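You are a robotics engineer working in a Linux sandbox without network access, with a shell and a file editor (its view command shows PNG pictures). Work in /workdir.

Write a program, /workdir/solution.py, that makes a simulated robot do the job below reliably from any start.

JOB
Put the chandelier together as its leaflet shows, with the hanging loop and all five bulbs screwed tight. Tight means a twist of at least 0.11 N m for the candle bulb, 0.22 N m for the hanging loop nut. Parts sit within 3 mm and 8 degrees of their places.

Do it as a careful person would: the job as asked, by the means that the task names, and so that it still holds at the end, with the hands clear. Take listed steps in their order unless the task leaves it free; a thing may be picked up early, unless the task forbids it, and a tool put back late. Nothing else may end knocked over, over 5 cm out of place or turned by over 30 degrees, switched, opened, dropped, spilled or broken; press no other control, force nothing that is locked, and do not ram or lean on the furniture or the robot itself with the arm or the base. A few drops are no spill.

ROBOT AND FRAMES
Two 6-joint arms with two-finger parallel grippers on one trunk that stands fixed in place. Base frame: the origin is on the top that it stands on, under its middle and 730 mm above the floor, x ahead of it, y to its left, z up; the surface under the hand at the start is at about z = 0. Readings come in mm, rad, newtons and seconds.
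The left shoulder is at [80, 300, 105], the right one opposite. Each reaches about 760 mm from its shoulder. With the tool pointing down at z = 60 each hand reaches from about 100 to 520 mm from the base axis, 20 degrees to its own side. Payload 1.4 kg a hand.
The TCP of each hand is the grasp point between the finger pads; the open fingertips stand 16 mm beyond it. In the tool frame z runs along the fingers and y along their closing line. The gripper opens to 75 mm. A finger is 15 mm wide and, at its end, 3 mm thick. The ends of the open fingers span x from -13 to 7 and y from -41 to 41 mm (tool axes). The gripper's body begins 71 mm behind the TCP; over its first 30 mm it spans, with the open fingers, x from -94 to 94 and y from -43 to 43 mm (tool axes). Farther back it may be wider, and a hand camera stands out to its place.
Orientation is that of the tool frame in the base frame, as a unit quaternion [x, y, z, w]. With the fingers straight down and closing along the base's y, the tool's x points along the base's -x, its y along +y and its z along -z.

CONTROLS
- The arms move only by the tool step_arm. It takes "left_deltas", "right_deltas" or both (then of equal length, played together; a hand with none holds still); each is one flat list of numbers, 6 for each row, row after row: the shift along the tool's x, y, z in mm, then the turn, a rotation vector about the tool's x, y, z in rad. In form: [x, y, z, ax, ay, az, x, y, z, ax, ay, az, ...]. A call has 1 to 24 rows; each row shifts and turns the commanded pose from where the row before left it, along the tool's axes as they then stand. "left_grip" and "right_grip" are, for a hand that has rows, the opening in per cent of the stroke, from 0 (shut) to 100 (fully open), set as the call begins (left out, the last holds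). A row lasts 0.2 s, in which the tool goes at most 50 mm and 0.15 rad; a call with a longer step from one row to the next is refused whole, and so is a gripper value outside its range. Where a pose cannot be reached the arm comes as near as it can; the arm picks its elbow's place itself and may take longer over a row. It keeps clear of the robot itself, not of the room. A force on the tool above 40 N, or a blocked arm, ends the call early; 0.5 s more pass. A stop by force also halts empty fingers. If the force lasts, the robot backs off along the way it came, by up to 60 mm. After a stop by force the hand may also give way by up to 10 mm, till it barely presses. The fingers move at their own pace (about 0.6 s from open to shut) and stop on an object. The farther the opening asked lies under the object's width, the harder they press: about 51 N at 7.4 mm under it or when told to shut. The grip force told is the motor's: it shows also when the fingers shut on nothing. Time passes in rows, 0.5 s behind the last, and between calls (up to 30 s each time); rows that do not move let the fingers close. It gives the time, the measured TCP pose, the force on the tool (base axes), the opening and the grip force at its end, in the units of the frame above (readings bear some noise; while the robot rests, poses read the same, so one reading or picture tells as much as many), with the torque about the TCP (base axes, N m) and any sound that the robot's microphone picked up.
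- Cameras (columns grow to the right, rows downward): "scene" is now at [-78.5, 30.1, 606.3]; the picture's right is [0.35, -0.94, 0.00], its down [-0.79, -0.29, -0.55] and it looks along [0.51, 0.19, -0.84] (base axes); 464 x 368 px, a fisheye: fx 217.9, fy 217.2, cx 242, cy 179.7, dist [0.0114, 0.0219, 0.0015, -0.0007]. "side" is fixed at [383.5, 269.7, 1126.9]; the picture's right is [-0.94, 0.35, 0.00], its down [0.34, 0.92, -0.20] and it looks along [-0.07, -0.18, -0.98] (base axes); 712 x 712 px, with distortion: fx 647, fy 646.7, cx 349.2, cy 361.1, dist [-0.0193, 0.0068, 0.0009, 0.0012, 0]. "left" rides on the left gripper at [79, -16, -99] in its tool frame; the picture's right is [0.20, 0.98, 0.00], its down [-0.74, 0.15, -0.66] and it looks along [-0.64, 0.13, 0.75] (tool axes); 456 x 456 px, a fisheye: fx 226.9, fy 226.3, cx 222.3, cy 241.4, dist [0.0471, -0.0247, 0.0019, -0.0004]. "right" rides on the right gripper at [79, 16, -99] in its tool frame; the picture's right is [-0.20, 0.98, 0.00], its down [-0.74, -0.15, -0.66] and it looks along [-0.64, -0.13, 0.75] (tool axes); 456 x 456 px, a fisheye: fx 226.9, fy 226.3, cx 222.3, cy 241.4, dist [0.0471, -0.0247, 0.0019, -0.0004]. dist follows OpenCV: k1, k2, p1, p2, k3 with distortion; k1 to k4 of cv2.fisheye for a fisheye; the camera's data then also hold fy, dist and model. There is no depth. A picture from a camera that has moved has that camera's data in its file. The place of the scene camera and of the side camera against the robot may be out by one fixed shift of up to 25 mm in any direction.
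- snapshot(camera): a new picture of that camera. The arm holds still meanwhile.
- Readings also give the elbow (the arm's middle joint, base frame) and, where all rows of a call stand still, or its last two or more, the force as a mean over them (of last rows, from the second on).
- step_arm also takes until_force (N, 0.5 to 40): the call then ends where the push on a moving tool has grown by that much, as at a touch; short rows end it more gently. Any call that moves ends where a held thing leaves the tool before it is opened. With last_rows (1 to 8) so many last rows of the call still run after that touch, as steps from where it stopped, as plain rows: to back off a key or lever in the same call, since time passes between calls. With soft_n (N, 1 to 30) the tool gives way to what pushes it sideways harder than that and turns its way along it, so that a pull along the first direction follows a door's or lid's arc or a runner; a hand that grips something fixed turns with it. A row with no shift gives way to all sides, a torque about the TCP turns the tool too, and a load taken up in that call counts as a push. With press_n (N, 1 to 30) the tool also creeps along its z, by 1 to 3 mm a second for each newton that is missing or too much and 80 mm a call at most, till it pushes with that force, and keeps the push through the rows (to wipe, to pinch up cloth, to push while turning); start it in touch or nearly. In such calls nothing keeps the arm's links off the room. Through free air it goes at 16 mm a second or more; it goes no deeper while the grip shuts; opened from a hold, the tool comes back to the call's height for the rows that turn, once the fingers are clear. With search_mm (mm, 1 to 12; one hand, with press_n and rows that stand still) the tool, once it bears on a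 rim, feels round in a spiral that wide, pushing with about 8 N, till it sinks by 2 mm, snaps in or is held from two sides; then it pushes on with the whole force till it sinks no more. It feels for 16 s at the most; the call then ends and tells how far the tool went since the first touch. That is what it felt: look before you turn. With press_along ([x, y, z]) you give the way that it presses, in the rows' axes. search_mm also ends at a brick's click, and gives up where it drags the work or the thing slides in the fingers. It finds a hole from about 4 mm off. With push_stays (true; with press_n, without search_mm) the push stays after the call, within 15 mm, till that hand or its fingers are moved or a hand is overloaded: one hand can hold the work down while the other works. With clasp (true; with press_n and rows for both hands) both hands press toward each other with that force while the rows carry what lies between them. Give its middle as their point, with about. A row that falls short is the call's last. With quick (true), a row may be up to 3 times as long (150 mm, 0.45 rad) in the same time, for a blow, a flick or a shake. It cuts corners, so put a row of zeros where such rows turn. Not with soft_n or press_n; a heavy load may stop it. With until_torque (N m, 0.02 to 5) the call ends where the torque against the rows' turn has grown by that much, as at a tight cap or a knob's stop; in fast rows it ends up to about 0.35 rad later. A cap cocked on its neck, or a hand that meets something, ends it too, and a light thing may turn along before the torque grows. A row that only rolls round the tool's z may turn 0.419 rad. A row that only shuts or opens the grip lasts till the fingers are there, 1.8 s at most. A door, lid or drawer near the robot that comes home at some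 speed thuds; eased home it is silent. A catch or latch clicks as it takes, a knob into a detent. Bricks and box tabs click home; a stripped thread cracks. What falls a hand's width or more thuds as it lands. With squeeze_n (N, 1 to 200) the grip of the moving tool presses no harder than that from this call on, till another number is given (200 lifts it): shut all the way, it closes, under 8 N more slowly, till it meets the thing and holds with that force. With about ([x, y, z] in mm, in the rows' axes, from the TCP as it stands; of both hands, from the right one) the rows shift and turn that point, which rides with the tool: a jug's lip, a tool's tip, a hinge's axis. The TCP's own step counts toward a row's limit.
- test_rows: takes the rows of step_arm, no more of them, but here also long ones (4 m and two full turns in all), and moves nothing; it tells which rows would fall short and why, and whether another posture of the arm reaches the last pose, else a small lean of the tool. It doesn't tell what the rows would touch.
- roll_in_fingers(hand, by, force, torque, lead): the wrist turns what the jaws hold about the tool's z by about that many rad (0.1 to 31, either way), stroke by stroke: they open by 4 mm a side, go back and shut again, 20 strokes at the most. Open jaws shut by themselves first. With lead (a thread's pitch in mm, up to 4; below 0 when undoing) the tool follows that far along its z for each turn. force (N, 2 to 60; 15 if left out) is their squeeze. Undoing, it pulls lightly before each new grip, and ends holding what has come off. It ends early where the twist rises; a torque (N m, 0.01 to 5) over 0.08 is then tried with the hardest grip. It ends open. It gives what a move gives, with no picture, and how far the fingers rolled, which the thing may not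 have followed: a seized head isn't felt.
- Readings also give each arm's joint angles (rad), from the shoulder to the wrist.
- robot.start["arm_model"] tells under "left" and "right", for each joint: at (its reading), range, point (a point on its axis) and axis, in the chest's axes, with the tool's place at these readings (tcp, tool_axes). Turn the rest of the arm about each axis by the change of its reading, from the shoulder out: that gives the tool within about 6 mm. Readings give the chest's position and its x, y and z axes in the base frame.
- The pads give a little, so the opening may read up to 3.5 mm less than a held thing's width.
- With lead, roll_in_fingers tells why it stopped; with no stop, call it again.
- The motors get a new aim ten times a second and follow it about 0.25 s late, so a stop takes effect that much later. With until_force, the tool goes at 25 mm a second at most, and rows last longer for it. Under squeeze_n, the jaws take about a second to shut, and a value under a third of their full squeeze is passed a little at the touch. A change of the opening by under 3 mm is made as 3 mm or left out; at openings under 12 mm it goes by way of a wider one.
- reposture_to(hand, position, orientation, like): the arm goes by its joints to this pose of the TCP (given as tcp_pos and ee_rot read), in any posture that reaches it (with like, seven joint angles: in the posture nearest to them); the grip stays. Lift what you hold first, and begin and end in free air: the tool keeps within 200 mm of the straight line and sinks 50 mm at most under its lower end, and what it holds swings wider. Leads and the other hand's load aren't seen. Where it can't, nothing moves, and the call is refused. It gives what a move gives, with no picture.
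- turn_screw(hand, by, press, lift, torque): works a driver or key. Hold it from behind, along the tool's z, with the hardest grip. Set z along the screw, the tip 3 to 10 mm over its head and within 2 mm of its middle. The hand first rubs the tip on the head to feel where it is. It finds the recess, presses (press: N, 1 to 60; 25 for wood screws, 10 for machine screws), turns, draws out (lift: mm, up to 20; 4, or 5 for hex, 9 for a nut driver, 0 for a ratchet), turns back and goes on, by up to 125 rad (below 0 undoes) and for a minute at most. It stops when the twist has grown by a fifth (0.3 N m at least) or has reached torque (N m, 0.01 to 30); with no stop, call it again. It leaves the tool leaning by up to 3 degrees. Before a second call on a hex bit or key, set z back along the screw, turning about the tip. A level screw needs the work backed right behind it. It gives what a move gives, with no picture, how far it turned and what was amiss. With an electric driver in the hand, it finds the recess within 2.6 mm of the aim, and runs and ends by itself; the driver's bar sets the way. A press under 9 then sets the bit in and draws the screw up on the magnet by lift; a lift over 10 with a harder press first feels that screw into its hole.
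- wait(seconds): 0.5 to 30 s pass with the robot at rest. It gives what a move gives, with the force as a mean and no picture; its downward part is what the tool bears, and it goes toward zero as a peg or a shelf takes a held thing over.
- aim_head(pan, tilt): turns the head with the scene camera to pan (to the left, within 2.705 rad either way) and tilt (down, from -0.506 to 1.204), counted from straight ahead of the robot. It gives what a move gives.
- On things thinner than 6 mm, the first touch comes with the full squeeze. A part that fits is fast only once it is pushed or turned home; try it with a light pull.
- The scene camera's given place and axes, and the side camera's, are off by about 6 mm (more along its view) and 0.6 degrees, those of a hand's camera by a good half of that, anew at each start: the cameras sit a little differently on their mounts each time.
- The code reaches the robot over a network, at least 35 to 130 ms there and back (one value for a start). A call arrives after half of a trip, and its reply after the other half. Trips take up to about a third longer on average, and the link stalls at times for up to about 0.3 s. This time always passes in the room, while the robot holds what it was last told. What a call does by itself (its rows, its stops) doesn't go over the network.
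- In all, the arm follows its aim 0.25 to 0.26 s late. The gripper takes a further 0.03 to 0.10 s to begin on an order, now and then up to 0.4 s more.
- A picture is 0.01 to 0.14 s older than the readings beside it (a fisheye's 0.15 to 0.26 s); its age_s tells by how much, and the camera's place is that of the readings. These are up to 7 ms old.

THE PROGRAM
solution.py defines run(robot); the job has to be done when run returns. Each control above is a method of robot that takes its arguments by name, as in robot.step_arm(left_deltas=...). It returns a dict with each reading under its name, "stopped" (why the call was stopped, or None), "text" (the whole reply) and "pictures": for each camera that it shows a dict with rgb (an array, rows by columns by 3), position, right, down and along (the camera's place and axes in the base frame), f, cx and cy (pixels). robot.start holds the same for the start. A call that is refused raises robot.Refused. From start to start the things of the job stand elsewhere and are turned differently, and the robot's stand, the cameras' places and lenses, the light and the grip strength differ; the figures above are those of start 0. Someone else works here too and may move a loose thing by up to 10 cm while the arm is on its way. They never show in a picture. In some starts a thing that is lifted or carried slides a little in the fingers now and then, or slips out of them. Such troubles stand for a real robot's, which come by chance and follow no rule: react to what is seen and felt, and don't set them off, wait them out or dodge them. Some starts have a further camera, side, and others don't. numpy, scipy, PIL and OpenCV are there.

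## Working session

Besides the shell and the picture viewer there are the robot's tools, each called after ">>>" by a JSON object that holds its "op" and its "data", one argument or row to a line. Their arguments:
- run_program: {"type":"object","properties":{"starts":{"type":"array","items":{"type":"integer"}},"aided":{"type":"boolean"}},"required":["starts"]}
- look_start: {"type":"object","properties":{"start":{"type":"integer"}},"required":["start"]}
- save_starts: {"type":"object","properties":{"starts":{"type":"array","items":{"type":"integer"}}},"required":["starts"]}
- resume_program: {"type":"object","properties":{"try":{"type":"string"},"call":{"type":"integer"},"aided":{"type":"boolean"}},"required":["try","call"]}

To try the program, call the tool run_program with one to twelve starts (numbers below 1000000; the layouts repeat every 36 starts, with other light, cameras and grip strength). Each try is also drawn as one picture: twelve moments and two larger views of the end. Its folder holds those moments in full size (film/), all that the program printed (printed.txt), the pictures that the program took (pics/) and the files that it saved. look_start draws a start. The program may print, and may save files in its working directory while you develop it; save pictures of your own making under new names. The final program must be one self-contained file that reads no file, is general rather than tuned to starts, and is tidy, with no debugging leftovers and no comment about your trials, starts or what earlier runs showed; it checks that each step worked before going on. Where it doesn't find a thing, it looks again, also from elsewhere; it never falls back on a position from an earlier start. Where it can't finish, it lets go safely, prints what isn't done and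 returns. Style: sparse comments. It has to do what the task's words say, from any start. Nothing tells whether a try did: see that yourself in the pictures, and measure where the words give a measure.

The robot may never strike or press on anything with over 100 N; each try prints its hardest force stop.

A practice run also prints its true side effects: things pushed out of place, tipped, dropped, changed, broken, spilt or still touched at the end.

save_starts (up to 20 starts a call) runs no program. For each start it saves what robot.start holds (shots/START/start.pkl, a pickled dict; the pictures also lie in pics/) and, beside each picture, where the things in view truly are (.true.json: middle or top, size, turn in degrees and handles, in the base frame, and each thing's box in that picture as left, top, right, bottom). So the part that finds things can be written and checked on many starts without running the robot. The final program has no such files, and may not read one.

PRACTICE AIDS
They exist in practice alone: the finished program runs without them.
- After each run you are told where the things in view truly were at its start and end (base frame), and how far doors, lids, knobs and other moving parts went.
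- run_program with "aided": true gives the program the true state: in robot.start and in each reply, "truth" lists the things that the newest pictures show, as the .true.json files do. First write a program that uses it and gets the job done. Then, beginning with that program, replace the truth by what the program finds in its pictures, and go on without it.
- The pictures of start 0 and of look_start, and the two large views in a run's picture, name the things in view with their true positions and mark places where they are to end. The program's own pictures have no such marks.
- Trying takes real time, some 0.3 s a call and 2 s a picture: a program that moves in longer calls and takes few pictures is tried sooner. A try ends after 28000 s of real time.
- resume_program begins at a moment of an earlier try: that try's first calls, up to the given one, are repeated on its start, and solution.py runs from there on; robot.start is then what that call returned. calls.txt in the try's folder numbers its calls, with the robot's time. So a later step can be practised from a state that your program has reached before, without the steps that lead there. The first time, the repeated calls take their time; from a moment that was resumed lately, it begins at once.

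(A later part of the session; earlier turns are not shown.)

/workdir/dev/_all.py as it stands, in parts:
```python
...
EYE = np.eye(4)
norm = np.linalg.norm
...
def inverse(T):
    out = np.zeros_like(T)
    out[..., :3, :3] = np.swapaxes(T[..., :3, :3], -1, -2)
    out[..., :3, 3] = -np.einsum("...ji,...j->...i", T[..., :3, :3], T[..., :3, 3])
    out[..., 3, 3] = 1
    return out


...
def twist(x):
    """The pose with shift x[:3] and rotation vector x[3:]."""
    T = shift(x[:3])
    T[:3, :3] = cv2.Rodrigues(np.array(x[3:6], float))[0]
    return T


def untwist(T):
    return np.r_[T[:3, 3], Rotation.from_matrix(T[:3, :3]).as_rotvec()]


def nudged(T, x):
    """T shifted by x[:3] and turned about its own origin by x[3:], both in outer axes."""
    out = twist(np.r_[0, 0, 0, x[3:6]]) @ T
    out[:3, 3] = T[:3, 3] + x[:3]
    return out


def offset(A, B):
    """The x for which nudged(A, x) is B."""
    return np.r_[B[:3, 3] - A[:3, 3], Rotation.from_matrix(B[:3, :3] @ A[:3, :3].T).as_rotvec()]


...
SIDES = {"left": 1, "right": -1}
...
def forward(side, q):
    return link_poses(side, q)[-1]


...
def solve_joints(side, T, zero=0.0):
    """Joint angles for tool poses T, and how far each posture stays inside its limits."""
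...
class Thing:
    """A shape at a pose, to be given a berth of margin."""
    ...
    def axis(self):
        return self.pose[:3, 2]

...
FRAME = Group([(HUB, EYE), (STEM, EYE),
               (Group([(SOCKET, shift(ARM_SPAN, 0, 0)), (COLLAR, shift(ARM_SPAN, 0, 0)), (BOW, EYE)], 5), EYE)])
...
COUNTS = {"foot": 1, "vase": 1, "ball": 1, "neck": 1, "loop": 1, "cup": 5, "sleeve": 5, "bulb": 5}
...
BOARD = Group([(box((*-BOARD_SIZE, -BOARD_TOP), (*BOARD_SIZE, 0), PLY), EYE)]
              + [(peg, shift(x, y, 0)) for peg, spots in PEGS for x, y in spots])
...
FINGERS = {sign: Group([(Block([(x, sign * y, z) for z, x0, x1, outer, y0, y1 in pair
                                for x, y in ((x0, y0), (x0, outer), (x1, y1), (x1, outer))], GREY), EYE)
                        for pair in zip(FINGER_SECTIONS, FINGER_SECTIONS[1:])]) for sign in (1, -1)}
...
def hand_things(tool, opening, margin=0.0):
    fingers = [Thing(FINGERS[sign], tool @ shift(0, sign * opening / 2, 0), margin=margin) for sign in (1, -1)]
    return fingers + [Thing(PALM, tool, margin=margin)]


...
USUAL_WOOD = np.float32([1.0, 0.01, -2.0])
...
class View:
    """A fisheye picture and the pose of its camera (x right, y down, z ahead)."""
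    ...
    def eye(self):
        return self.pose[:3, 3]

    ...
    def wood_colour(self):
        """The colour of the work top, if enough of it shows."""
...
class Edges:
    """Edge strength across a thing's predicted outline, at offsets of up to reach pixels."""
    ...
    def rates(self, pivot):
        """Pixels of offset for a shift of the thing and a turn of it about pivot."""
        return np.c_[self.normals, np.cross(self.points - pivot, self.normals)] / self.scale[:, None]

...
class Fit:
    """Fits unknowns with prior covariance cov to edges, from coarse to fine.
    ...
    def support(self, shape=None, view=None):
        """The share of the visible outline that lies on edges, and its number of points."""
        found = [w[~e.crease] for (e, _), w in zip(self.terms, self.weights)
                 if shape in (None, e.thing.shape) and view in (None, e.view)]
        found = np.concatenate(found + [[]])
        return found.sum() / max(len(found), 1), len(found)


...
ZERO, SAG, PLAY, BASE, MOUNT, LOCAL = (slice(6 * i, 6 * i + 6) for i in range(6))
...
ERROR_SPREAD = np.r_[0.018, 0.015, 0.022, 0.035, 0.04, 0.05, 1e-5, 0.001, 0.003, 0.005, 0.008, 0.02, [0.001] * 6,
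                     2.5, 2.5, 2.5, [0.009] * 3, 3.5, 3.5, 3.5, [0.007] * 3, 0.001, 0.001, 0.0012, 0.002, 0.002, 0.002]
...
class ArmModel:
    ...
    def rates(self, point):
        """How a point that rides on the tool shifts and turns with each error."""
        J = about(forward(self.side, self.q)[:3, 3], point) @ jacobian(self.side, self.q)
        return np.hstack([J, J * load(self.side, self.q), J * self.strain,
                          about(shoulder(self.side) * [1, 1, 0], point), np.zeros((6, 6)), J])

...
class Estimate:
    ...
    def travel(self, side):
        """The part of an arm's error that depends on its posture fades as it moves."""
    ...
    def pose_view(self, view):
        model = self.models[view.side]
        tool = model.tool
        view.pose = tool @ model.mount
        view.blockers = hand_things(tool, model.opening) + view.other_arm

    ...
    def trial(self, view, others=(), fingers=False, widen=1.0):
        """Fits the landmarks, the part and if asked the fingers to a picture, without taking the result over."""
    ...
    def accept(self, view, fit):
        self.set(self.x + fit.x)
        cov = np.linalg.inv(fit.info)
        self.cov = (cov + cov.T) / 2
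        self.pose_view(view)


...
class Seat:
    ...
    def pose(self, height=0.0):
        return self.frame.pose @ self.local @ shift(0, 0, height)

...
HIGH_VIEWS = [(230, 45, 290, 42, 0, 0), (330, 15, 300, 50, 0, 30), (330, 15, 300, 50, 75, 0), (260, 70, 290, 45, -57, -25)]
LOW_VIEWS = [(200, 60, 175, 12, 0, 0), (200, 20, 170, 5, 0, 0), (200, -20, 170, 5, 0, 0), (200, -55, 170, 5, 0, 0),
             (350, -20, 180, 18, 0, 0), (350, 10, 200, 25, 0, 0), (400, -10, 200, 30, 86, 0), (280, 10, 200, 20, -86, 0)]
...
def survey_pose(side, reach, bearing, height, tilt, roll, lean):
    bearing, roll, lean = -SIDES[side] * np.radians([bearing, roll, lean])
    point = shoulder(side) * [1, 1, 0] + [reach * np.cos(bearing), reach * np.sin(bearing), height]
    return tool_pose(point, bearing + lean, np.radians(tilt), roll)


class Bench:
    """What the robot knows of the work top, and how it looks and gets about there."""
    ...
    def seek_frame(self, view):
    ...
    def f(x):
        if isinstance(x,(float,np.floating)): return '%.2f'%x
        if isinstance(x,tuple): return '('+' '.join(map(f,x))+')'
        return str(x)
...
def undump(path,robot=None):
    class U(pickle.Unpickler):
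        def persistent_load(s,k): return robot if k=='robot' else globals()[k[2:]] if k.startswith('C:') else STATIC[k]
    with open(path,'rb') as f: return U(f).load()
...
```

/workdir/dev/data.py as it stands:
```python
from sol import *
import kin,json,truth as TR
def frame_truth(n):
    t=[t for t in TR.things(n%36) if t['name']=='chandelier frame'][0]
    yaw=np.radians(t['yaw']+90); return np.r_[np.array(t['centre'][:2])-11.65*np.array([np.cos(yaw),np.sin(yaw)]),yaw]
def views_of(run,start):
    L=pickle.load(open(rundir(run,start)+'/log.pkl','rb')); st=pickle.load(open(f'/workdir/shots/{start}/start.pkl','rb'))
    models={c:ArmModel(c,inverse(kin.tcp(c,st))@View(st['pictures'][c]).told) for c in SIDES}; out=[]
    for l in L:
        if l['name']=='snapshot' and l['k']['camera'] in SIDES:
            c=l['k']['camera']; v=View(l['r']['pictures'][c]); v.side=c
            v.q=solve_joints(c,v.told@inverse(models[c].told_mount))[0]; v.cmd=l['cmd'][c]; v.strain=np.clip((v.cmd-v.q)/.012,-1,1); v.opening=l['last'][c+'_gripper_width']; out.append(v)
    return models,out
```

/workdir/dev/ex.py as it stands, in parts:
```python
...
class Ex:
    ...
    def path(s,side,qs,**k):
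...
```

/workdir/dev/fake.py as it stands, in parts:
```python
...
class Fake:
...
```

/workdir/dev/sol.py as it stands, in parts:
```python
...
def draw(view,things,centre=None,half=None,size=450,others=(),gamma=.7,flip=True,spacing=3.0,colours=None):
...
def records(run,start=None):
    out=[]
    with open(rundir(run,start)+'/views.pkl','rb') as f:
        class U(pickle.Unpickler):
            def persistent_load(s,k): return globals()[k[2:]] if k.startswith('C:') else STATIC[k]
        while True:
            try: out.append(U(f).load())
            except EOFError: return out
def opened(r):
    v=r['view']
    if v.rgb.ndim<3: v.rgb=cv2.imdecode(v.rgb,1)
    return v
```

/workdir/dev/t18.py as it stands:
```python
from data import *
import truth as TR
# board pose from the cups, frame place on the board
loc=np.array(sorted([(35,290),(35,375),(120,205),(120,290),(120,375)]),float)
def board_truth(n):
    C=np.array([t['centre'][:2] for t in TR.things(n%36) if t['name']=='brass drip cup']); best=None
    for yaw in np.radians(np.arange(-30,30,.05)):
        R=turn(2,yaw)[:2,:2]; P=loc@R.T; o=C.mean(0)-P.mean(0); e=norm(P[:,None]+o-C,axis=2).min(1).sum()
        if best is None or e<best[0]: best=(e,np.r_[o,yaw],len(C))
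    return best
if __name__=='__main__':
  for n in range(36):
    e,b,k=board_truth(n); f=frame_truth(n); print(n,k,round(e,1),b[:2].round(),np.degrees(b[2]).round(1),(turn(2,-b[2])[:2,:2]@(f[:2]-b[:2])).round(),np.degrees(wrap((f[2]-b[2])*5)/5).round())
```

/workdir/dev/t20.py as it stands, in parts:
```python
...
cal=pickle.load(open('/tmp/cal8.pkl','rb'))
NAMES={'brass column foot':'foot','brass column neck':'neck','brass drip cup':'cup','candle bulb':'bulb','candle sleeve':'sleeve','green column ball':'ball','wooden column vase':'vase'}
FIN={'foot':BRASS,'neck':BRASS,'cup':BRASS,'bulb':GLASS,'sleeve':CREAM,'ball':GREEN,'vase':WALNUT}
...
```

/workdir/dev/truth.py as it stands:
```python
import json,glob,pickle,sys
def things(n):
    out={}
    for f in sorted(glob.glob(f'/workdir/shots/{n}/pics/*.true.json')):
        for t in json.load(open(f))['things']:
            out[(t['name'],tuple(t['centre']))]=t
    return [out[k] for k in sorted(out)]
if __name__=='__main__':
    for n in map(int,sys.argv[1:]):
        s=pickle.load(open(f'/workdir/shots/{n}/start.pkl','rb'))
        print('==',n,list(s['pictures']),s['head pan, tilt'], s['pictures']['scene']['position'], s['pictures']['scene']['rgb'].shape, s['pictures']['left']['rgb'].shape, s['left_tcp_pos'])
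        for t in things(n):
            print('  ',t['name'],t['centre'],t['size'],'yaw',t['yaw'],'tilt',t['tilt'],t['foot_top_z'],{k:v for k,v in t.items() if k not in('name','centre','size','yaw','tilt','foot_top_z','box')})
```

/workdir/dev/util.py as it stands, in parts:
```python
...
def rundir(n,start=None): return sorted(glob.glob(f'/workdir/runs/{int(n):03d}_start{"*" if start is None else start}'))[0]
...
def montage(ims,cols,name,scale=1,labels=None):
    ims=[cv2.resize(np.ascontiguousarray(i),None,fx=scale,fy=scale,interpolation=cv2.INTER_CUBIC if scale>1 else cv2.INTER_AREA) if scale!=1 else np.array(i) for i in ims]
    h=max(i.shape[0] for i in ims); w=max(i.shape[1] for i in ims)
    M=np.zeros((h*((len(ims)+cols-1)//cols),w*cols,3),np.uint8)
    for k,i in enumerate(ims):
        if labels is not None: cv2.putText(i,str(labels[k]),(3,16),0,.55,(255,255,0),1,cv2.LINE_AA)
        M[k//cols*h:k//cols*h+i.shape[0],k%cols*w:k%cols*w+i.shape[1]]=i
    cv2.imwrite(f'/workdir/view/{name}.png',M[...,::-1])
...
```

```bash
cd /workdir/dev && grep -n "NAMES" t*.py | head -3; cat > rep.py <<'EOF'
from sol import *
import truth as TR
from data import frame_truth
NAMES={'brass drip cup':'cup','candle sleeve':'sleeve','brass column foot':'foot','wooden column vase':'vase','green column ball':'ball','brass column neck':'neck','candle bulb':'bulb'}
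def report(start,parts,tol=6):
    for t in TR.things(start%36):
        k=NAMES.get(t['name'])
        if k is None: continue
        c=[p for p in parts if p.kind==k]
        if not c: print('   MISSING',k); continue
        p=min(c,key=lambda p:norm(p.centre-t['centre'])); e=p.centre-t['centre']; tl=np.degrees(np.arccos(p.axis[2]))
        if norm(e)>tol or min(abs(tl-t['tilt']),abs(180-tl-t['tilt']) if k in('ball','sleeve') else 99)>4: print('   off',k,e.round(1),t['centre'],round(tl),t['tilt'])
    print('  counts',{k:n for k in COUNTS if (n:=sum(p.kind==k for p in parts))!=COUNTS[k]})
def last_ck(run,start):
    d=rundir(run,start); return undump(max(glob.glob(d+'/ck_*.pkl'),key=lambda f:int(f.split('_')[-1][:-4])))
if __name__=='__main__':
    for d in sorted(glob.glob(f'/workdir/runs/{int(sys.argv[1]):03d}_*')):
        s=int(d.split('start')[-1]); b=last_ck(sys.argv[1],s); print(s,b.est.x[72:75],frame_truth(s)); report(s,b.loose)
        print('  ',' '.join('%d:%s%.2f/%.2f'%(r['n'],r['view'].side[0],r['sup']['frame'][0],r['sup']['board'][0]) for r in records(sys.argv[1],s)))
        for c in SIDES: print('  ',c,(b.arms[c].errors[ZERO]*1000).round(),(b.arms[c].band*1000).round())
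EOF
python3 rep.py 11; python3 - <<'EOF'
import sys; sys.path.insert(0,'/workdir/dev')
from sol import *
for side in SIDES:
  for p in HIGH_VIEWS+LOW_VIEWS:
    print(side,p,solve_joints(side,survey_pose(side,*p)))
EOF
```

```text
t20.py:4:NAMES={'brass column foot':'foot','brass column neck':'neck','brass drip cup':'cup','candle bulb':'bulb','candle sleeve':'sleeve','green column ball':'ball','wooden column vase':'vase'}
t20.py:10:        k=NAMES.get(t['name'])
t24.py:4:        k=NAMES.get(t['name'])
0 [381.91  93.6    1.26] [385.35  90.     0.  ]
   off cup [-5.   3.9  0. ] [400.0, 380.0, 27.0] 0 0
   off cup [-5.8  3.9  0. ] [400.0, 465.0, 27.0] 0 0
   off cup [-4.3  4.6  0. ] [485.0, 295.0, 27.0] 0 0
   off cup [-5.   4.6  0. ] [485.0, 380.0, 27.0] 0 0
   off cup [-5.8  4.6  0. ] [485.0, 465.0, 27.0] 0 0
   off sleeve [-5.7  1.7  0.7] [196.0, 335.0, 40.0] 0 0
   off sleeve [-5.7  2.5  0.7] [310.0, 383.0, 40.0] 0 0
  counts {}
   4:l0.73/0.00 6:l0.76/0.00 8:l0.74/0.00 11:r0.71/0.00 13:r0.71/0.00 15:r0.75/0.00 18:l0.71/0.00 20:l0.75/0.00 22:l0.77/0.00 24:l0.00/0.00 26:l0.85/0.00 28:l0.76/0.00 30:l0.77/0.00 32:l0.77/0.00 35:r0.68/0.00 37:r0.75/0.00 39:r0.00/0.00 41:r0.00/0.00 43:r0.00/0.00 45:r0.76/0.00 47:r0.74/0.00 49:r0.00/0.00 50:l0.72/0.48 50:l0.75/0.50 50:l0.74/0.54 50:r0.70/0.43 50:r0.70/0.42 50:r0.74/0.55 50:l0.71/0.42 50:l0.73/0.45 50:l0.76/0.47 50:l0.00/0.33 50:l0.93/0.40 50:l0.76/0.32 50:l0.77/0.37 50:l0.77/0.46 50:r0.67/0.45 50:r0.74/0.47 50:r0.00/0.59 50:r0.00/0.70 50:r0.00/0.43 50:r0.75/0.61 50:r0.74/0.36 50:r0.00/0.65
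   left [ 11.   8.   5.  16. -13.  32.] [11. 13. 15. 23. 15. 15.]
   right [  3.  -1. -10.  -4.  33. -26.] [ 8. 15. 18. 19. 20. 13.]
1 [334.36 145.51   0.02] [335.35 140.     0.  ]
   off foot [ 6.4  7.1 -1.8] [413.0, -290.0, 17.0] 19 20
   off cup [-5.1  5.4  0. ] [350.0, 430.0, 27.0] 0 0
   off cup [-6.5  5.3  0. ] [350.0, 515.0, 27.0] 0 0
   off cup [-3.7  6.8  0. ] [435.0, 345.0, 27.0] 0 0
   off cup [-5.1  6.8  0. ] [435.0, 430.0, 27.0] 0 0
   off cup [-6.5  6.8  0. ] [435.0, 515.0, 27.0] 0 0
   off sleeve [-9.9  0.6 -1.4] [99.0, 461.0, 12.0] 91 90
   off sleeve [-6.2  0.9  0.4] [158.0, 365.0, 40.0] 0 0
   off sleeve [-2.9  6.4 -3. ] [375.0, 325.0, 40.0] 2 0
   off sleeve [ -90.9 -242.6    9. ] [463.0, 574.0, 28.0] 2 0
  counts {'sleeve': 4}
   4:l0.73/0.00 6:l0.66/0.00 8:l0.62/0.00 11:r0.73/0.00 13:r0.70/0.00 15:r0.80/0.00 18:l0.65/0.00 20:l0.47/0.00 22:l0.00/0.00 24:l0.30/0.00 26:l0.56/0.00 28:l0.47/0.00 31:l0.74/0.00 34:r0.75/0.00 36:r0.73/0.00 38:r0.00/0.00 40:r0.00/0.00 42:r0.00/0.00 44:r0.84/0.00 46:r0.70/0.00 48:r0.00/0.00 49:l0.73/0.52 49:l0.59/0.42 49:l0.60/0.24 49:r0.71/0.48 49:r0.69/0.42 49:r0.79/0.56 49:l0.70/0.36 49:l0.73/0.43 49:l0.00/0.38 49:l0.76/0.39 49:l0.68/0.40 49:l0.48/0.19 49:l0.71/0.44 49:r0.68/0.49 49:r0.71/0.58 49:r0.00/0.48 49:r0.00/0.45 49:r0.00/0.33 49:r0.81/0.55 49:r0.69/0.35 49:r0.00/0.64
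   left [  14.   -2.  127.  -94.    1. -111.] [ 9. 16. 19. 22. 20. 13.]
   right [ 19.  22. -42. -11.   3. -24.] [ 9. 13. 16. 21. 18. 15.]
left (230, 45, 290, 42, 0, 0) (array([-0.79, -0.46,  0.03, -0.31,  0.  , -0.  ]), np.float64(0.23654904792569104))
left (330, 15, 300, 50, 0, 30) (array([-0.06, -0.14, -0.16, -0.43, -0.53, -0.52]), np.float64(0.36078791260838255))
left (330, 15, 300, 50, 75, 0) (array([-0.46, -0.34,  0.13, -0.65,  0.15, -1.18]), np.float64(0.5810797388320263))
left (260, 70, 290, 45, -57, -25) (array([-1.28, -0.49,  0.13, -0.36,  0.34,  1.36]), np.float64(0.2939902436764946))
left (200, 60, 175, 12, 0, 0) (array([-1.05, -0.28,  0.28, -0.21,  0.  , -0.  ]), np.float64(0.138939090125308))
left (200, 20, 170, 5, 0, 0) (array([-0.35, -0.17,  0.22, -0.14,  0.  ,  0.  ]), np.float64(0.06601850275462667))
left (200, -20, 170, 5, 0, 0) (array([ 0.35, -0.17,  0.22, -0.14, -0.  , -0.  ]), np.float64(0.06601850275462667))
left (200, -55, 170, 5, 0, 0) (array([ 0.96, -0.17,  0.22, -0.14, -0.  , -0.  ]), np.float64(0.06601850275462678))
left (350, -20, 180, 18, 0, 0) (array([ 0.35,  0.2 , -0.19, -0.32,  0.  ,  0.  ]), np.float64(0.2510955735026162))
left (350, 10, 200, 25, 0, 0) (array([-0.17,  0.1 , -0.13, -0.4 , -0.  , -0.  ]), np.float64(0.3311517689248256))
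left (400, -10, 200, 30, 86, 0) (array([ 0.04,  0.06,  0.01, -0.6 ,  0.07, -1.38]), np.float64(0.5252940237552279))
left (280, 10, 200, 20, -86, 0) (array([ 0.02, -0.22,  0.2 , -0.32, -0.07,  1.32]), np.float64(0.2546573716010113))
right (230, 45, 290, 42, 0, 0) (array([ 0.79, -0.46,  0.03, -0.31, -0.  ,  0.  ]), np.float64(0.23654904792569104))
right (330, 15, 300, 50, 0, 30) (array([ 0.06, -0.14, -0.16, -0.43,  0.53,  0.52]), np.float64(0.36078791260838255))
right (330, 15, 300, 50, 75, 0) (array([ 0.46, -0.34,  0.13, -0.65, -0.15,  1.18]), np.float64(0.5810797388320263))
right (260, 70, 290, 45, -57, -25) (array([ 1.28, -0.49,  0.13, -0.36, -0.34, -1.36]), np.float64(0.2939902436764946))
right (200, 60, 175, 12, 0, 0) (array([ 1.05, -0.28,  0.28, -0.21, -0.  ,  0.  ]), np.float64(0.138939090125308))
right (200, 20, 170, 5, 0, 0) (array([ 0.35, -0.17,  0.22, -0.14, -0.  , -0.  ]), np.float64(0.06601850275462667))
right (200, -20, 170, 5, 0, 0) (array([-0.35, -0.17,  0.22, -0.14,  0.  ,  0.  ]), np.float64(0.06601850275462667))
right (200, -55, 170, 5, 0, 0) (array([-0.96, -0.17,  0.22, -0.14,  0.  ,  0.  ]), np.float64(0.06601850275462678))
right (350, -20, 180, 18, 0, 0) (array([-0.35,  0.2 , -0.19, -0.32, -0.  , -0.  ]), np.float64(0.2510955735026162))
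right (350, 10, 200, 25, 0, 0) (array([ 0.17,  0.1 , -0.13, -0.4 ,  0.  ,  0.  ]), np.float64(0.3311517689248256))
right (400, -10, 200, 30, 86, 0) (array([-0.04,  0.06,  0.01, -0.6 , -0.07,  1.38]), np.float64(0.5252940237552279))
right (280, 10, 200, 20, -86, 0) (array([-0.02, -0.22,  0.2 , -0.32,  0.07, -1.32]), np.float64(0.2546573716010113))
```

```bash
cd /workdir/dev && cat > t30.py <<'EOF'
from rep import *
from t18 import board_truth
run,start,side=int(sys.argv[1]),int(sys.argv[2]),sys.argv[3]
R=records(run,start); R=[r for r in R[len(R)//2:] if r['view'].side==side]
b=last_ck(run,start); arm=b.arms[side]
fr=Thing(FRAME,b.frame.pose); bd=Thing(BOARD,b.board.pose)
ims=[]
for r in R:
    v=opened(r); T0=v.pose.copy()
    for mm,rad,reach in ((4,.02,10),(2,.01,4),(2,.01,2.5)):
        T1=v.pose.copy(); bl=[(t,inverse(T1)@t.pose) for t in v.blockers[:3]]
        def terms_at(x,reach,sp):
            v.pose=nudged(T1,x)
            E=[Edges(v,t,reach,[fr]+b.loose,sp) for t in (fr,bd)]
            return [(e,-e.rates(v.eye)) for e in E]
        fit=Fit(terms_at,np.diag([mm]*3+[rad]*3)**2,reach,.5); v.pose=nudged(T1,fit.x)
    tool=v.pose@inverse(arm.mount); told=forward(side,v.state[0])
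    e=offset(told,tool); loc=untwist(inverse(told)@tool)
    dq=solve_joints(side,inverse(arm.base)@tool)[0]-v.state[0]
    print(v.state[0].round(2),'sup %.2f %.2f'%(fit.support(FRAME)[0],fit.support(BOARD)[0]),'chg',(offset(T0,v.pose)*[1,1,1,1e3,1e3,1e3]).round(),'local',(loc*[1,1,1,1e3,1e3,1e3]).round(),'dq',(dq*1e3).round())
    ims.append(draw(v,[fr,bd],size=400))
montage(ims,4,'a')
print(arm.errors.reshape(6,6)*np.array([[1e3]*6]*3+[[1,1,1,1e3,1e3,1e3]]*2+[[1e3]*6]))
EOF
python3 t30.py 11 1 left
```

```text
[-0.75 -0.44  0.03 -0.32 -0.03 -0.02] sup 0.73 0.53 chg [1. 0. 0. 1. 2. 4.] local [ -3.   7.   4. -26.  -4. 103.] dq [  14.  -12.  109.  -85.    6. -108.]
[-0.04 -0.12 -0.17 -0.43 -0.57 -0.47] sup 0.67 0.46 chg [ 1. -1.  0.  6.  0.  7.] local [ -3.   7.   1. -20.  -2.  96.] dq [-12.  -9. 107. -93.  24. -84.]
[-0.44 -0.33  0.12 -0.66  0.13 -1.09] sup 0.74 0.41 chg [-2. -3.  6. 22.  6. 18.] local [ -3.   4.   2.  -0.   5. 101.] dq [ -6.   7.  88. -73.   3. -95.]
[-1.03 -0.27  0.28 -0.21 -0.03  0.04] sup 0.74 0.35 chg [-3. -5. -1.  1. -2. 36.] local [ -6.   8.   5. -20. -11.  91.] dq [  22.   14.   90.  -99.   -0. -113.]
[ 0.35 -0.15  0.21 -0.12  0.    0.07] sup 0.75 0.53 chg [  2.   2.   0.  -2.   1. -10.] local [ -2.   9.   5.   6. -14. 100.] dq [  10.    7.   98. -102.    4. -115.]
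[ 0.97 -0.17  0.22 -0.14 -0.03  0.08] sup 0.00 0.51 chg [ 2.  2. -1. -2. -4. -8.] local [-2. 13.  5.  5. -7. 97.] dq [  14.   -1.  101.  -98.   13. -116.]
[ 0.35  0.18 -0.18 -0.32 -0.02  0.07] sup 0.76 0.55 chg [  3.  -0.   0.   0.   1. -11.] local [-1. 12.  3. -3. -7. 89.] dq [  10.    7.   98.  -94.   10. -105.]
[-0.17  0.09 -0.11 -0.4  -0.02  0.07] sup 0.69 0.48 chg [ 1.  0.  1.  0.  2. -6.] local [ -2.  11.   3. -10.  -4.  93.] dq [  14.   16.   89.  -87.    4. -109.]
[ 0.03  0.06  0.01 -0.59  0.06 -1.29] sup 0.57 0.35 chg [ 0. -5. -1.  8.  4. -3.] local [-3.  2.  3.  6. -7. 96.] dq [-11.  21.  84. -80.  -1. -92.]
[ 0.02 -0.23  0.22 -0.32 -0.08  1.4 ] sup 0.75 0.58 chg [-2.  2.  0. -3. -4. 16.] local [ -8.  11.   3.  -4. -15. 100.] dq [  20.   -7.  113.  -84.   12. -124.]
[[  14.49   -1.99  127.22  -94.08    1.21 -111.44]
 [   0.      1.11   -4.67   14.44   91.34  203.14]
 [   0.34   -5.54   -6.18    3.22   -4.38   -5.41]
 [   0.63   -0.88   18.     -4.05  -20.57    3.62]
 [   1.38    1.08    6.17    2.11    5.92  -15.7 ]
 [   0.1     0.      0.14    0.24    0.11    0.01]]
```

```bash
cd /workdir/dev && cat > t31.py <<'EOF'
from rep import *
R=records(11,1); R=[r for r in R[len(R)//2:] if r['view'].side=='left']
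ims=[draw(opened(r),[],(463,574,28),70,size=250) for r in R]+[draw(opened(r),[],size=250) for r in R]
montage(ims,5,'a')
EOF
python3 t31.py
```

```text
(no output)
```

View /workdir/view/a.png

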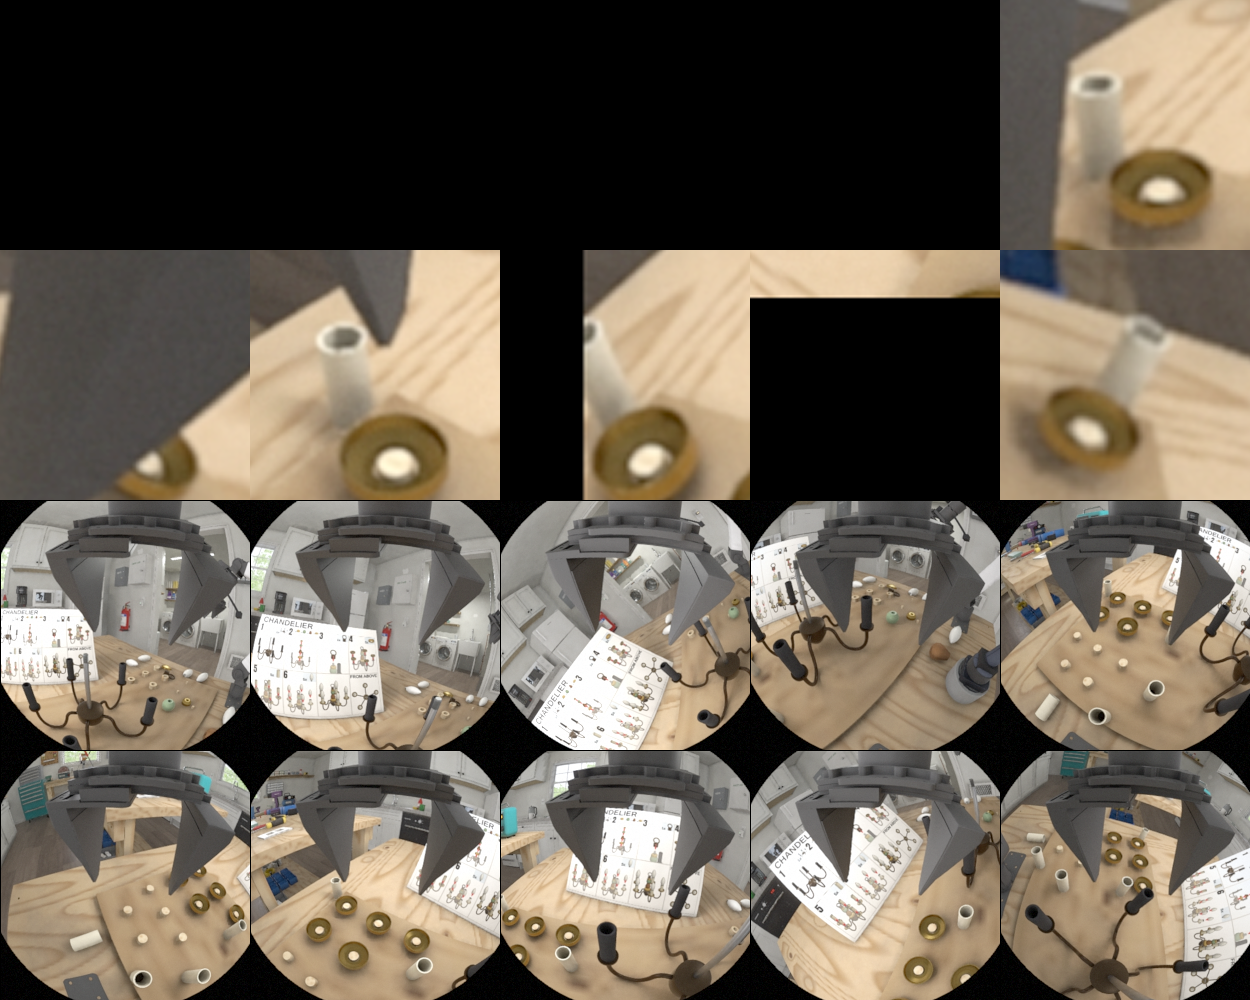

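```bash
cd /workdir/dev && cat > replay.py <<'EOF'
from rep import *
from fake import Fake
import copy
def survey_records(run,start):
    R=records(run,start); n=R[-1]['n']; 
    return [r for r in R if r['n']==n] if sum(r['n']==n for r in R)>5 else R
def bench_for(run,start):
    b=Bench(Fake(start%36)); old=last_ck(run,start)
    for c in SIDES: b.arms[c].told_mount=old.arms[c].told_mount
    return b
def feed(b,R):
    for r in R:
        v=copy.copy(opened(r)); arm=b.arms[v.side]; arm.q,arm.strain,arm.opening=v.state
        b.est.travel(v.side); b.est.pose_view(v)
        if len(arm.woods)<12 and (w:=v.wood_colour()) is not None: arm.woods.append(w)
        v.wood=np.median(arm.woods,0) if arm.woods else USUAL_WOOD
        yield v
def show_errors(arm):
    print((arm.errors.reshape(6,6)*np.array([[1e3]*6]*3+[[1,1,1,1e3,1e3,1e3]]*2+[[1e3]*6])).round(0).tolist())
if __name__=='__main__':
    run,start=map(int,sys.argv[1:3]); b=bench_for(run,start); est=b.est
    for k,v in enumerate(feed(b,survey_records(run,start))):
        if not k: b.seek_frame(v)
        T0=v.pose.copy(); fit=est.trial(v,(),True); s=fit.support(FRAME)
        if s[0]<.55 and s[1]>50:
            cov=est.cov.copy(); kk=np.arange(84)[est.PLACES[v.side]][LOCAL]; est.cov[kk,kk]+=(8*ERROR_SPREAD[LOCAL])**2; fit=est.trial(v,(),True); 
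        est.accept(v,fit)
        print(k,v.side,v.state[0],'%.2f'%s[0],s[1],'%.2f'%fit.support(FRAME)[0],'fingers %.2f'%fit.support(FINGERS[1])[0],(offset(T0,v.pose)*[1,1,1,1e3,1e3,1e3]).round(),(b.arms[v.side].errors[LOCAL]*1e3).round())
    for c in SIDES: show_errors(b.arms[c])
EOF
python3 replay.py 11 1
```

```text
0 left [-0.75 -0.44  0.03 -0.32 -0.03 -0.02] 0.73 741 0.73 fingers 0.31 [  5.   6.  -0.  38. -54. -25.] [-0. -0. -0. -0.  0. -0.]
1 left [-0.04 -0.12 -0.17 -0.43 -0.57 -0.47] 0.66 295 0.66 fingers 0.26 [  2.   1.   0.  -8. -18. -45.] [ 0. -0. -0.  0.  0.  0.]
2 left [-0.44 -0.33  0.12 -0.66  0.13 -1.09] 0.62 593 0.62 fingers 0.20 [ -1.  -1.  -2. -11.  12.  -5.] [-1. -0.  0.  3. -4.  3.]
3 right [ 0.76 -0.44  0.02 -0.32  0.05  0.04] 0.73 536 0.73 fingers 0.43 [ -1.  17.   1.  38. -23.  18.] [ 0. -0. -0. -0.  0. -0.]
4 right [ 0.03 -0.11 -0.19 -0.4   0.53  0.54] 0.70 402 0.70 fingers 0.49 [-0.  1. -1.  1. 13. -3.] [-0.  0.  0.  1. -0. -0.]
5 right [ 0.42 -0.33  0.12 -0.65 -0.13  1.21] 0.80 237 0.80 fingers 0.38 [0. 1. 0. 6. 2. 7.] [ 0. -0. -0.  0.  2. -1.]
6 left [-1.03 -0.27  0.28 -0.21 -0.03  0.04] 0.65 709 0.65 fingers 0.24 [ 2. -2. -2. -4. 22. -2.] [-1.  1.  2. -1. -4. -1.]
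7 left [ 0.35 -0.15  0.21 -0.12  0.    0.07] 0.11 443 0.62 fingers 0.17 [-4. 10. -1. 14. 28. -7.] [ 25.   8.   4.   9.  28. -34.]
8 left [ 0.97 -0.17  0.22 -0.14 -0.03  0.08] 0.00 0 0.00 fingers 0.22 [-0. -0.  0. -0. -0.  0.] [  9.   3.   2.   3.  10. -12.]
9 left [ 0.35  0.18 -0.18 -0.32 -0.02  0.07] 0.12 34 0.12 fingers 0.22 [ 1. -1.  0.  4. -5.  2.] [ 2.  1.  0.  0.  2. -3.]
10 left [-0.17  0.09 -0.11 -0.4  -0.02  0.07] 0.11 561 0.70 fingers 0.30 [ 0.  8. -2. 10. 11. -1.] [ 19.   3.   6.   4.   2. -23.]
11 left [ 0.03  0.06  0.01 -0.59  0.06 -1.29] 0.42 267 0.49 fingers 0.25 [-2. -2. -2.  5. 14. -1.] [-5. -1.  9.  7.  7.  1.]
12 left [ 0.02 -0.23  0.22 -0.32 -0.08  1.4 ] 0.09 707 0.31 fingers 0.25 [-7.  8. -4. 27. 42.  2.] [ 23.  -5.  -1.  47.  25. -31.]
13 right [ 1.02 -0.26  0.27 -0.2   0.04  0.03] 0.73 385 0.73 fingers 0.38 [ 1.  1. -0. -1.  5.  2.] [0. 0. 0. 0. 1. 0.]
14 right [ 0.34 -0.16  0.21 -0.12 -0.    0.01] 0.73 344 0.73 fingers 0.40 [ 0.  0.  0.  5. -3. -2.] [ 0. -0. -0. -1.  1. -0.]
15 right [-0.34 -0.16  0.22 -0.12 -0.02 -0.02] 0.00 0 0.00 fingers 0.42 [ 0.  0.  0. -0. -0.  0.] [ 0. -0. -0. -0.  0. -0.]
16 right [-0.94 -0.18  0.23 -0.11 -0.03 -0.01] 0.00 0 0.00 fingers 0.45 [-0. -0. -0.  0. -0.  0.] [ 0. -0. -0. -0.  0. -0.]
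17 right [-0.34  0.2  -0.2  -0.31 -0.01  0.02] 0.00 0 0.00 fingers 0.39 [ 0.  0. -0. -0.  0.  0.] [ 0. -0. -0. -0.  0. -0.]
18 right [ 0.17  0.12 -0.14 -0.4   0.    0.01] 0.83 44 0.83 fingers 0.44 [ 0.  0.  0.  1. -2. -1.] [-0. -0. -0. -0.  0. -0.]
19 right [-0.05  0.08  0.01 -0.59 -0.08  1.39] 0.69 223 0.69 fingers 0.47 [-1.  0.  0.  2. -2. -4.] [-0. -0. -0. -1.  0. -2.]
20 right [-0.01 -0.22  0.19 -0.31  0.06 -1.31] 0.00 0 0.00 fingers 0.44 [ 0.  0. -0. -0.  0. -0.] [-0. -0. -0. -0.  0. -0.]
[[16.0, 12.0, 2.0, -23.0, -14.0, -85.0], [0.0, 1.0, 1.0, 17.0, 23.0, 51.0], [-3.0, 0.0, 1.0, -2.0, -4.0, -3.0], [1.0, -1.0, 0.0, 9.0, -21.0, 4.0], [2.0, -1.0, 1.0, -1.0, -2.0, -3.0], [23.0, -5.0, -1.0, 47.0, 25.0, -31.0]]
[[20.0, 5.0, -7.0, -15.0, 3.0, -23.0], [0.0, 1.0, 0.0, 6.0, 22.0, 29.0], [-3.0, -0.0, -0.0, -2.0, -3.0, -3.0], [-2.0, 1.0, -1.0, 1.0, -14.0, 5.0], [4.0, -1.0, 6.0, -11.0, 3.0, -1.0], [-0.0, -0.0, -0.0, -0.0, 0.0, -0.0]]
```

```bash
cd /workdir/dev && cat > t32.py <<'EOF'
from replay import *
run,start=11,1; b=bench_for(run,start); est=b.est; ims=[]
for k,v in enumerate(feed(b,survey_records(run,start))):
    if not k: b.seek_frame(v); print(v.focal,v.middle,v.bend,untwist(b.arms['left'].told_mount))
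    fit=est.trial(v,(),True); est.accept(v,fit)
    if k in(0,2,6,3):
        bl=v.blockers; v.blockers=[]
        ims.append(draw(v,[b.frame]+bl[:2],size=700,others=bl[:3])); v.blockers=bl
    if k==6: break
montage(ims,2,'a')
EOF
python3 t32.py
```

```text
[226.9 226.3] [222.3 241.4] [-0.    0.   -0.02  0.05  1.  ] [ 79.44 -17.17 -99.43  -0.6   -0.49   1.31]
```

View /workdir/view/a.png

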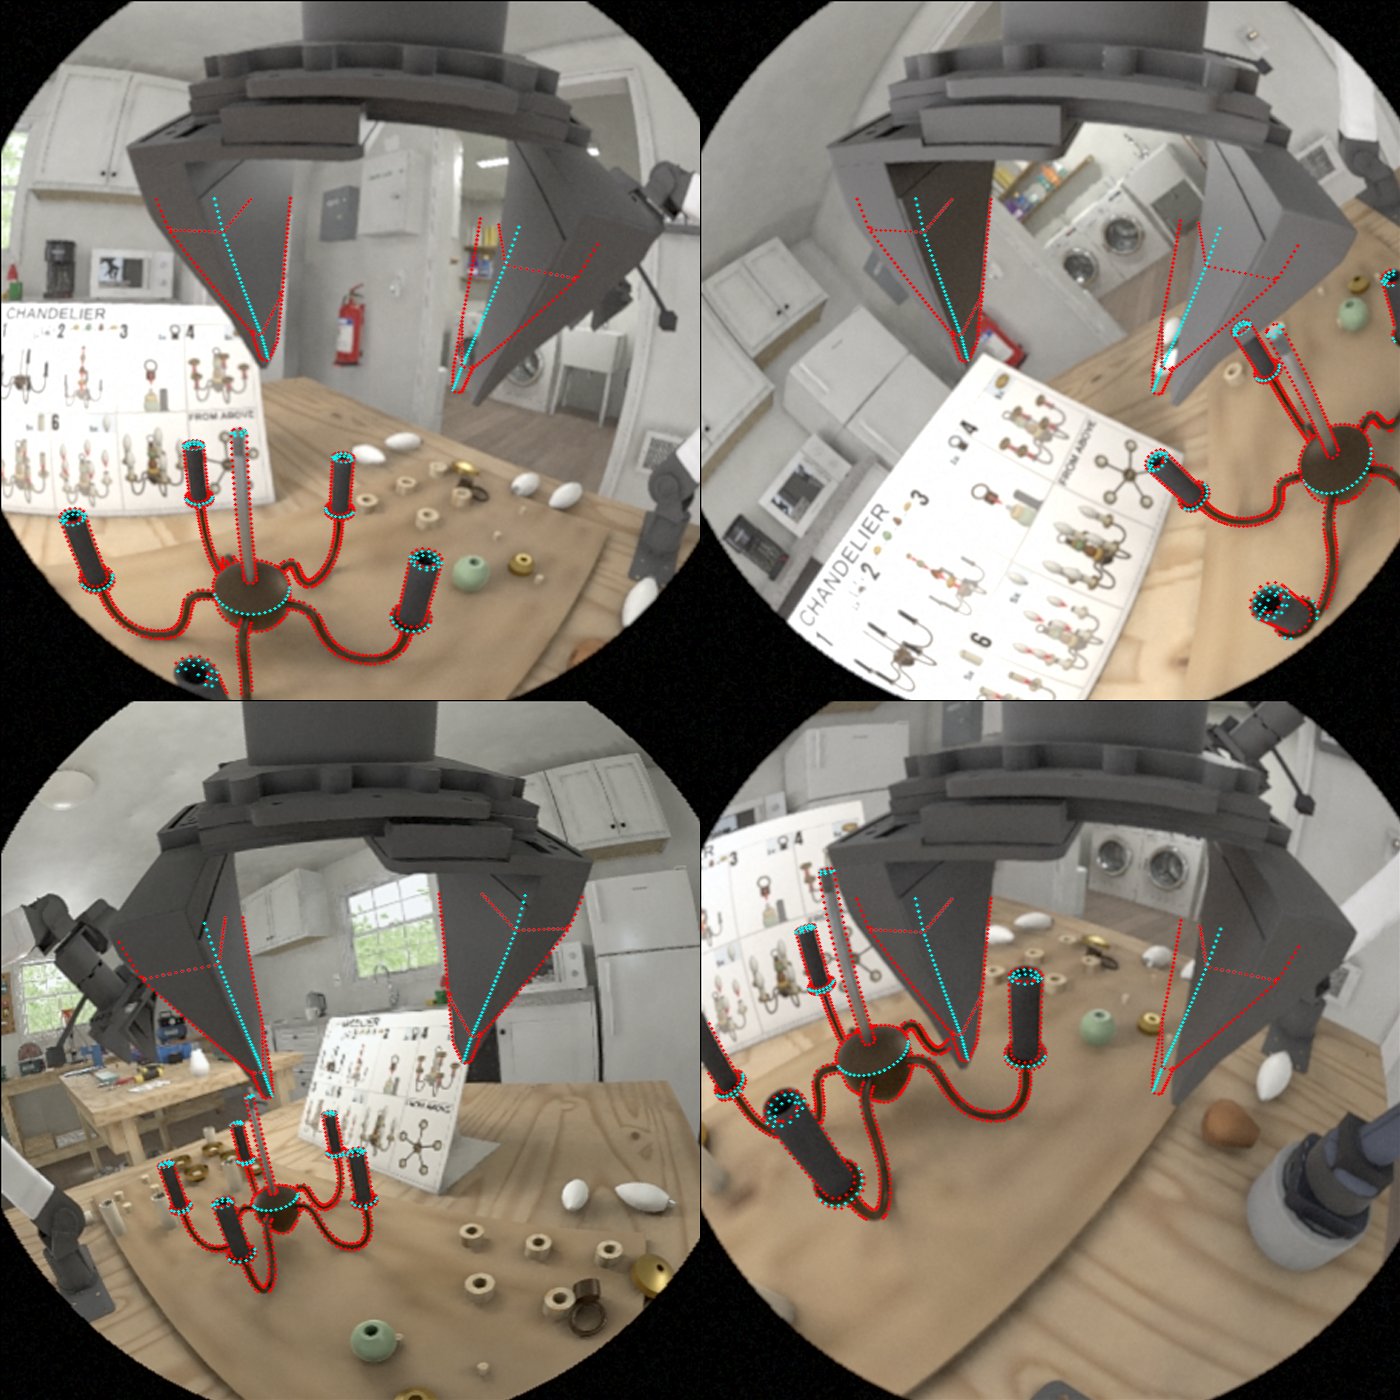

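```bash
cd /workdir/dev && cat > t33.py <<'EOF'
from replay import *
def find_mount(arm,view,spread=(4,4,9)):
    fingers=hand_things(EYE,arm.opening)
    def terms_at(x,reach,spacing):
        view.pose=arm.told_mount@twist(x)
        out=[]
        for f in fingers[:2]:
            e=Edges(view,f,reach,fingers,spacing); e.strength[e.crease]=0
            out.append((e,-e.rates(view.eye)@np.kron(np.eye(2),view.pose[:3,:3])))
        return out
    fit=Fit(terms_at,np.diag([*spread,.007,.007,.007])**2,30,.5); view.pose=arm.told_mount@twist(fit.x)
    return fit
ims=[];X=[]
for s in range(40):
    b=Bench(Fake(s))
    for c,arm in b.arms.items():
        v=View(arm.robot.start['pictures'][c]); v.pose=v.told; w=v.wood_colour(); v.wood=USUAL_WOOD if w is None else w
        t=time.time(); fit=find_mount(arm,v); X.append(fit.x)
        print(s,c,(fit.x*[1,1,1,1e3,1e3,1e3]).round(1),'%.2f'%fit.support()[0],w is None,'%.2f'%(time.time()-t))
        f=hand_things(EYE,75); ims.append((fit.support()[0],draw(v,f[:2],size=400,others=f)))
ims.sort(key=lambda i:i[0]); montage([i[1] for i in ims[:6]],3,'a'); print(np.mean(X,0),np.std(X,0)*[1,1,1,1e3,1e3,1e3])
EOF
python3 t33.py | awk '{printf "%s | ", $0; if (NR%2==0) print ""}' | tr -s ' '
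```

```text
0 left [ 1.7 -2.8 2. -1.3 2.2 2.3] 0.29 False 0.24 | 0 right [ 3.1 0.9 1.7 -2.9 -0.2 -5.8] 0.44 False 0.15 | 
1 left [ 4.3 1.2 14.6 -2.9 1.9 -1.4] 0.28 False 0.14 | 1 right [ 4.1 -0.5 6.2 -4.9 2.7 -1.8] 0.42 False 0.14 | 
2 left [ 3.9 0.1 5.1 -0.5 3. 2.3] 0.33 False 0.21 | 2 right [ 2.7 4.3 -0.3 -3.3 0.9 -0.9] 0.34 False 0.21 | 
3 left [ 3.1 -1.5 15.7 -2.9 -2.2 1.1] 0.25 False 0.13 | 3 right [-0.3 0. 0.2 -3.3 0.8 3.5] 0.39 False 0.13 | 
4 left [ 2.3 -0.3 2.1 -0.8 1.5 1.4] 0.30 False 0.21 | 4 right [-0.1 -0.2 -2.7 -2.8 0.9 -0.5] 0.42 False 0.13 | 
5 left [ 2.5 -0.8 -10.5 0.2 2.6 1.7] 0.29 False 0.15 | 5 right [-0.3 -3.2 4.8 -1. -3.8 -7.1] 0.38 False 0.24 | 
6 left [ 0.3 -1.7 4.4 1. -0.8 0.1] 0.25 False 0.22 | 6 right [ 0.7 -3.9 0.2 0.7 0.1 2.5] 0.43 False 0.21 | 
7 left [ 3.9 0.4 10.9 -3.3 2.8 4.5] 0.25 False 0.14 | 7 right [-0.7 -1.2 2. -0.4 -0.6 -4.1] 0.41 False 0.18 | 
8 left [-0.5 -2. 0. -0.6 -0.4 1.2] 0.25 False 0.20 | 8 right [ 1. -0.5 -1.5 -0.2 3.2 4.7] 0.34 False 0.16 | 
9 left [-0.6 1.6 2.2 -0.6 1.8 1.9] 0.36 False 0.19 | 9 right [ 5.6 0.2 -0.4 -2.5 2.8 1. ] 0.38 False 0.23 | 
10 left [ 2.3 -0.2 -9.8 -0.9 0.2 -2. ] 0.34 False 0.23 | 10 right [-0.2 -0.4 -7.1 -2.7 -1.2 -2. ] 0.38 False 0.16 | 
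11 left [-0.5 0.3 9.3 -1.8 -2.3 -1.3] 0.27 False 0.14 | 11 right [ 0.7 -0.6 2.2 2.1 3.4 6.6] 0.39 False 0.14 | 
12 left [ 1.7 -0.8 -4.2 -0.4 2. 2.4] 0.33 False 0.16 | 12 right [ 2.7 -0.7 -3.6 -2.5 2.3 0.5] 0.32 False 0.22 | 
13 left [ 2. -1. 4. -0.4 1.3 -1.1] 0.25 False 0.21 | 13 right [-1.6 -2.3 -8.2 -0.6 -1.1 1.3] 0.40 False 0.13 | 
14 left [ 2.9 -4. -0.6 1. 0.9 -0.3] 0.36 False 0.16 | 14 right [ 2.8 -2.6 7.5 -0.8 0.2 0.3] 0.37 False 0.14 | 
15 left [-1.4 0.8 -1.5 -2.5 -0.4 0.8] 0.32 False 0.20 | 15 right [ 1. -3. -2.3 1.2 0.4 1.2] 0.43 False 0.11 | 
16 left [ 2.1 0.4 -0.2 -0.4 2.2 2.6] 0.30 False 0.12 | 16 right [ 1.8 1.7 -0.7 -1.3 -0.2 -0.1] 0.38 False 0.17 | 
17 left [ 0.7 -2.6 0.8 2.3 -0.4 -1.7] 0.29 False 0.18 | 17 right [ 0.7 4.8 -1. -3.7 -0. -2.4] 0.45 False 0.14 | 
18 left [ 1.2 0.6 1.2 -2.7 1.8 2.3] 0.35 False 0.25 | 18 right [ 1. 0.9 2.8 -0.9 2.1 4.3] 0.45 False 0.20 | 
19 left [ 2.7 -4.2 4.9 -0.9 0.1 1.5] 0.20 False 0.16 | 19 right [ 0.4 -1.3 -3.6 -0.4 1.6 2.6] 0.38 False 0.13 | 
20 left [ 2.8 1.1 0.5 -0.6 3.6 0. ] 0.32 False 0.17 | 20 right [ 2.8 1.3 -5.8 -1.4 0.9 -1.8] 0.42 False 0.26 | 
21 left [ 0. -1.5 -0.3 -1.5 0.9 0.4] 0.31 False 0.25 | 21 right [-0.3 -0.3 -7.9 1.1 0.5 1.2] 0.36 False 0.12 | 
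22 left [-1.2 -0.9 10.5 -0.5 -2.5 -0.3] 0.21 False 0.15 | 22 right [-2.1 0.2 -3.5 -0.8 -0.1 3.4] 0.40 False 0.14 | 
23 left [-0.3 -1. 8.2 -1.4 0.6 3. ] 0.28 False 0.24 | 23 right [ 1.7 -0.9 3.9 0.1 2.1 -2.5] 0.28 False 0.20 | 
24 left [ 0.3 0.5 1.8 -1.8 -0. 0.4] 0.35 False 0.20 | 24 right [ 2.2 0.6 5.8 -1.9 2.8 -0. ] 0.42 False 0.24 | 
25 left [ 0.7 0.3 15.4 -2. -2. 1.7] 0.25 False 0.17 | 25 right [ 1.2 -0.2 2.5 -0.8 0.1 -0.8] 0.41 False 0.13 | 
26 left [ 2.5 0.2 -1.5 -1.5 1.7 1.8] 0.33 False 0.16 | 26 right [ 2.5 -1.2 4.2 -1.8 -0.2 1.2] 0.42 False 0.14 | 
27 left [ 2.7 -0.1 0.2 -2.5 1.8 -0.9] 0.33 False 0.12 | 27 right [ 3.5 0.7 -2.4 -0.4 2.9 -0.5] 0.43 False 0.12 | 
28 left [ 2.8 -3.9 7.1 0.3 -0.9 -0.4] 0.24 False 0.13 | 28 right [ 1.5 2.6 -3.1 -4. -0.9 -2. ] 0.42 False 0.13 | 
29 left [ 0.5 0.2 2.1 -2. 0.3 -0.1] 0.29 False 0.13 | 29 right [ 3. 1.5 -4.7 -2.1 2.3 2.9] 0.35 False 0.13 | 
30 left [ 1. 0.1 -0.7 -1.7 0.8 -1. ] 0.34 False 0.20 | 30 right [ 0.8 5.5 4.9 -4.2 0.3 -0.3] 0.42 False 0.20 | 
31 left [ 5.6 -3.6 7.2 2.4 2.9 1.5] 0.18 False 0.27 | 31 right [ 0.2 -1.4 1.8 0.9 0.2 3.4] 0.43 False 0.21 | 
32 left [ 3. -3.2 2. -0.6 2.3 -3.7] 0.27 False 0.25 | 32 right [ 1.5 2.5 1.2 -2.8 0.8 -1.5] 0.43 False 0.22 | 
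33 left [ 3. -1.6 7.1 -0.8 0.3 -1. ] 0.22 False 0.15 | 33 right [-0.4 -2.7 0.9 -0.9 1.3 1.2] 0.41 False 0.12 | 
34 left [-0.7 -2.3 2.5 -1.5 -1.8 6.4] 0.26 False 0.13 | 34 right [-2.3 2.1 1.5 -1.2 0.1 5.2] 0.43 False 0.13 | 
35 left [-0.1 -3.8 1.8 2.4 -1.8 -3.6] 0.29 False 0.13 | 35 right [ 2.2 2.3 3.6 -1.2 -0.4 -4.3] 0.38 False 0.13 | 
36 left [ 1.2 -2.3 14.2 -3.1 0.1 3.1] 0.29 False 0.14 | 36 right [ 0.8 -1.4 15.5 -2.4 2. 2.2] 0.28 False 0.21 | 
37 left [ 0.7 -1.7 5.4 -1.1 3.5 4.6] 0.28 False 0.21 | 37 right [ 0.4 4. 7.4 -1.3 -2.1 -4.7] 0.40 False 0.21 | 
38 left [ 0. -3.4 -1. 0.2 2.7 2.4] 0.36 False 0.23 | 38 right [ 0.6 -2.2 2.9 -1.1 3.6 2.3] 0.20 False 0.21 | 
39 left [ 0. -1.5 1.3 -0.8 1.4 2.3] 0.30 False 0.25 | 39 right [ 2. -0.8 -0.4 -1.4 1.1 -0.9] 0.35 False 0.22 | 
[ 1.32 -0.5 1.98 -0. 0. 0. ] [1.63 2. 5.44 1.49 1.61 2.6 ] | 
```

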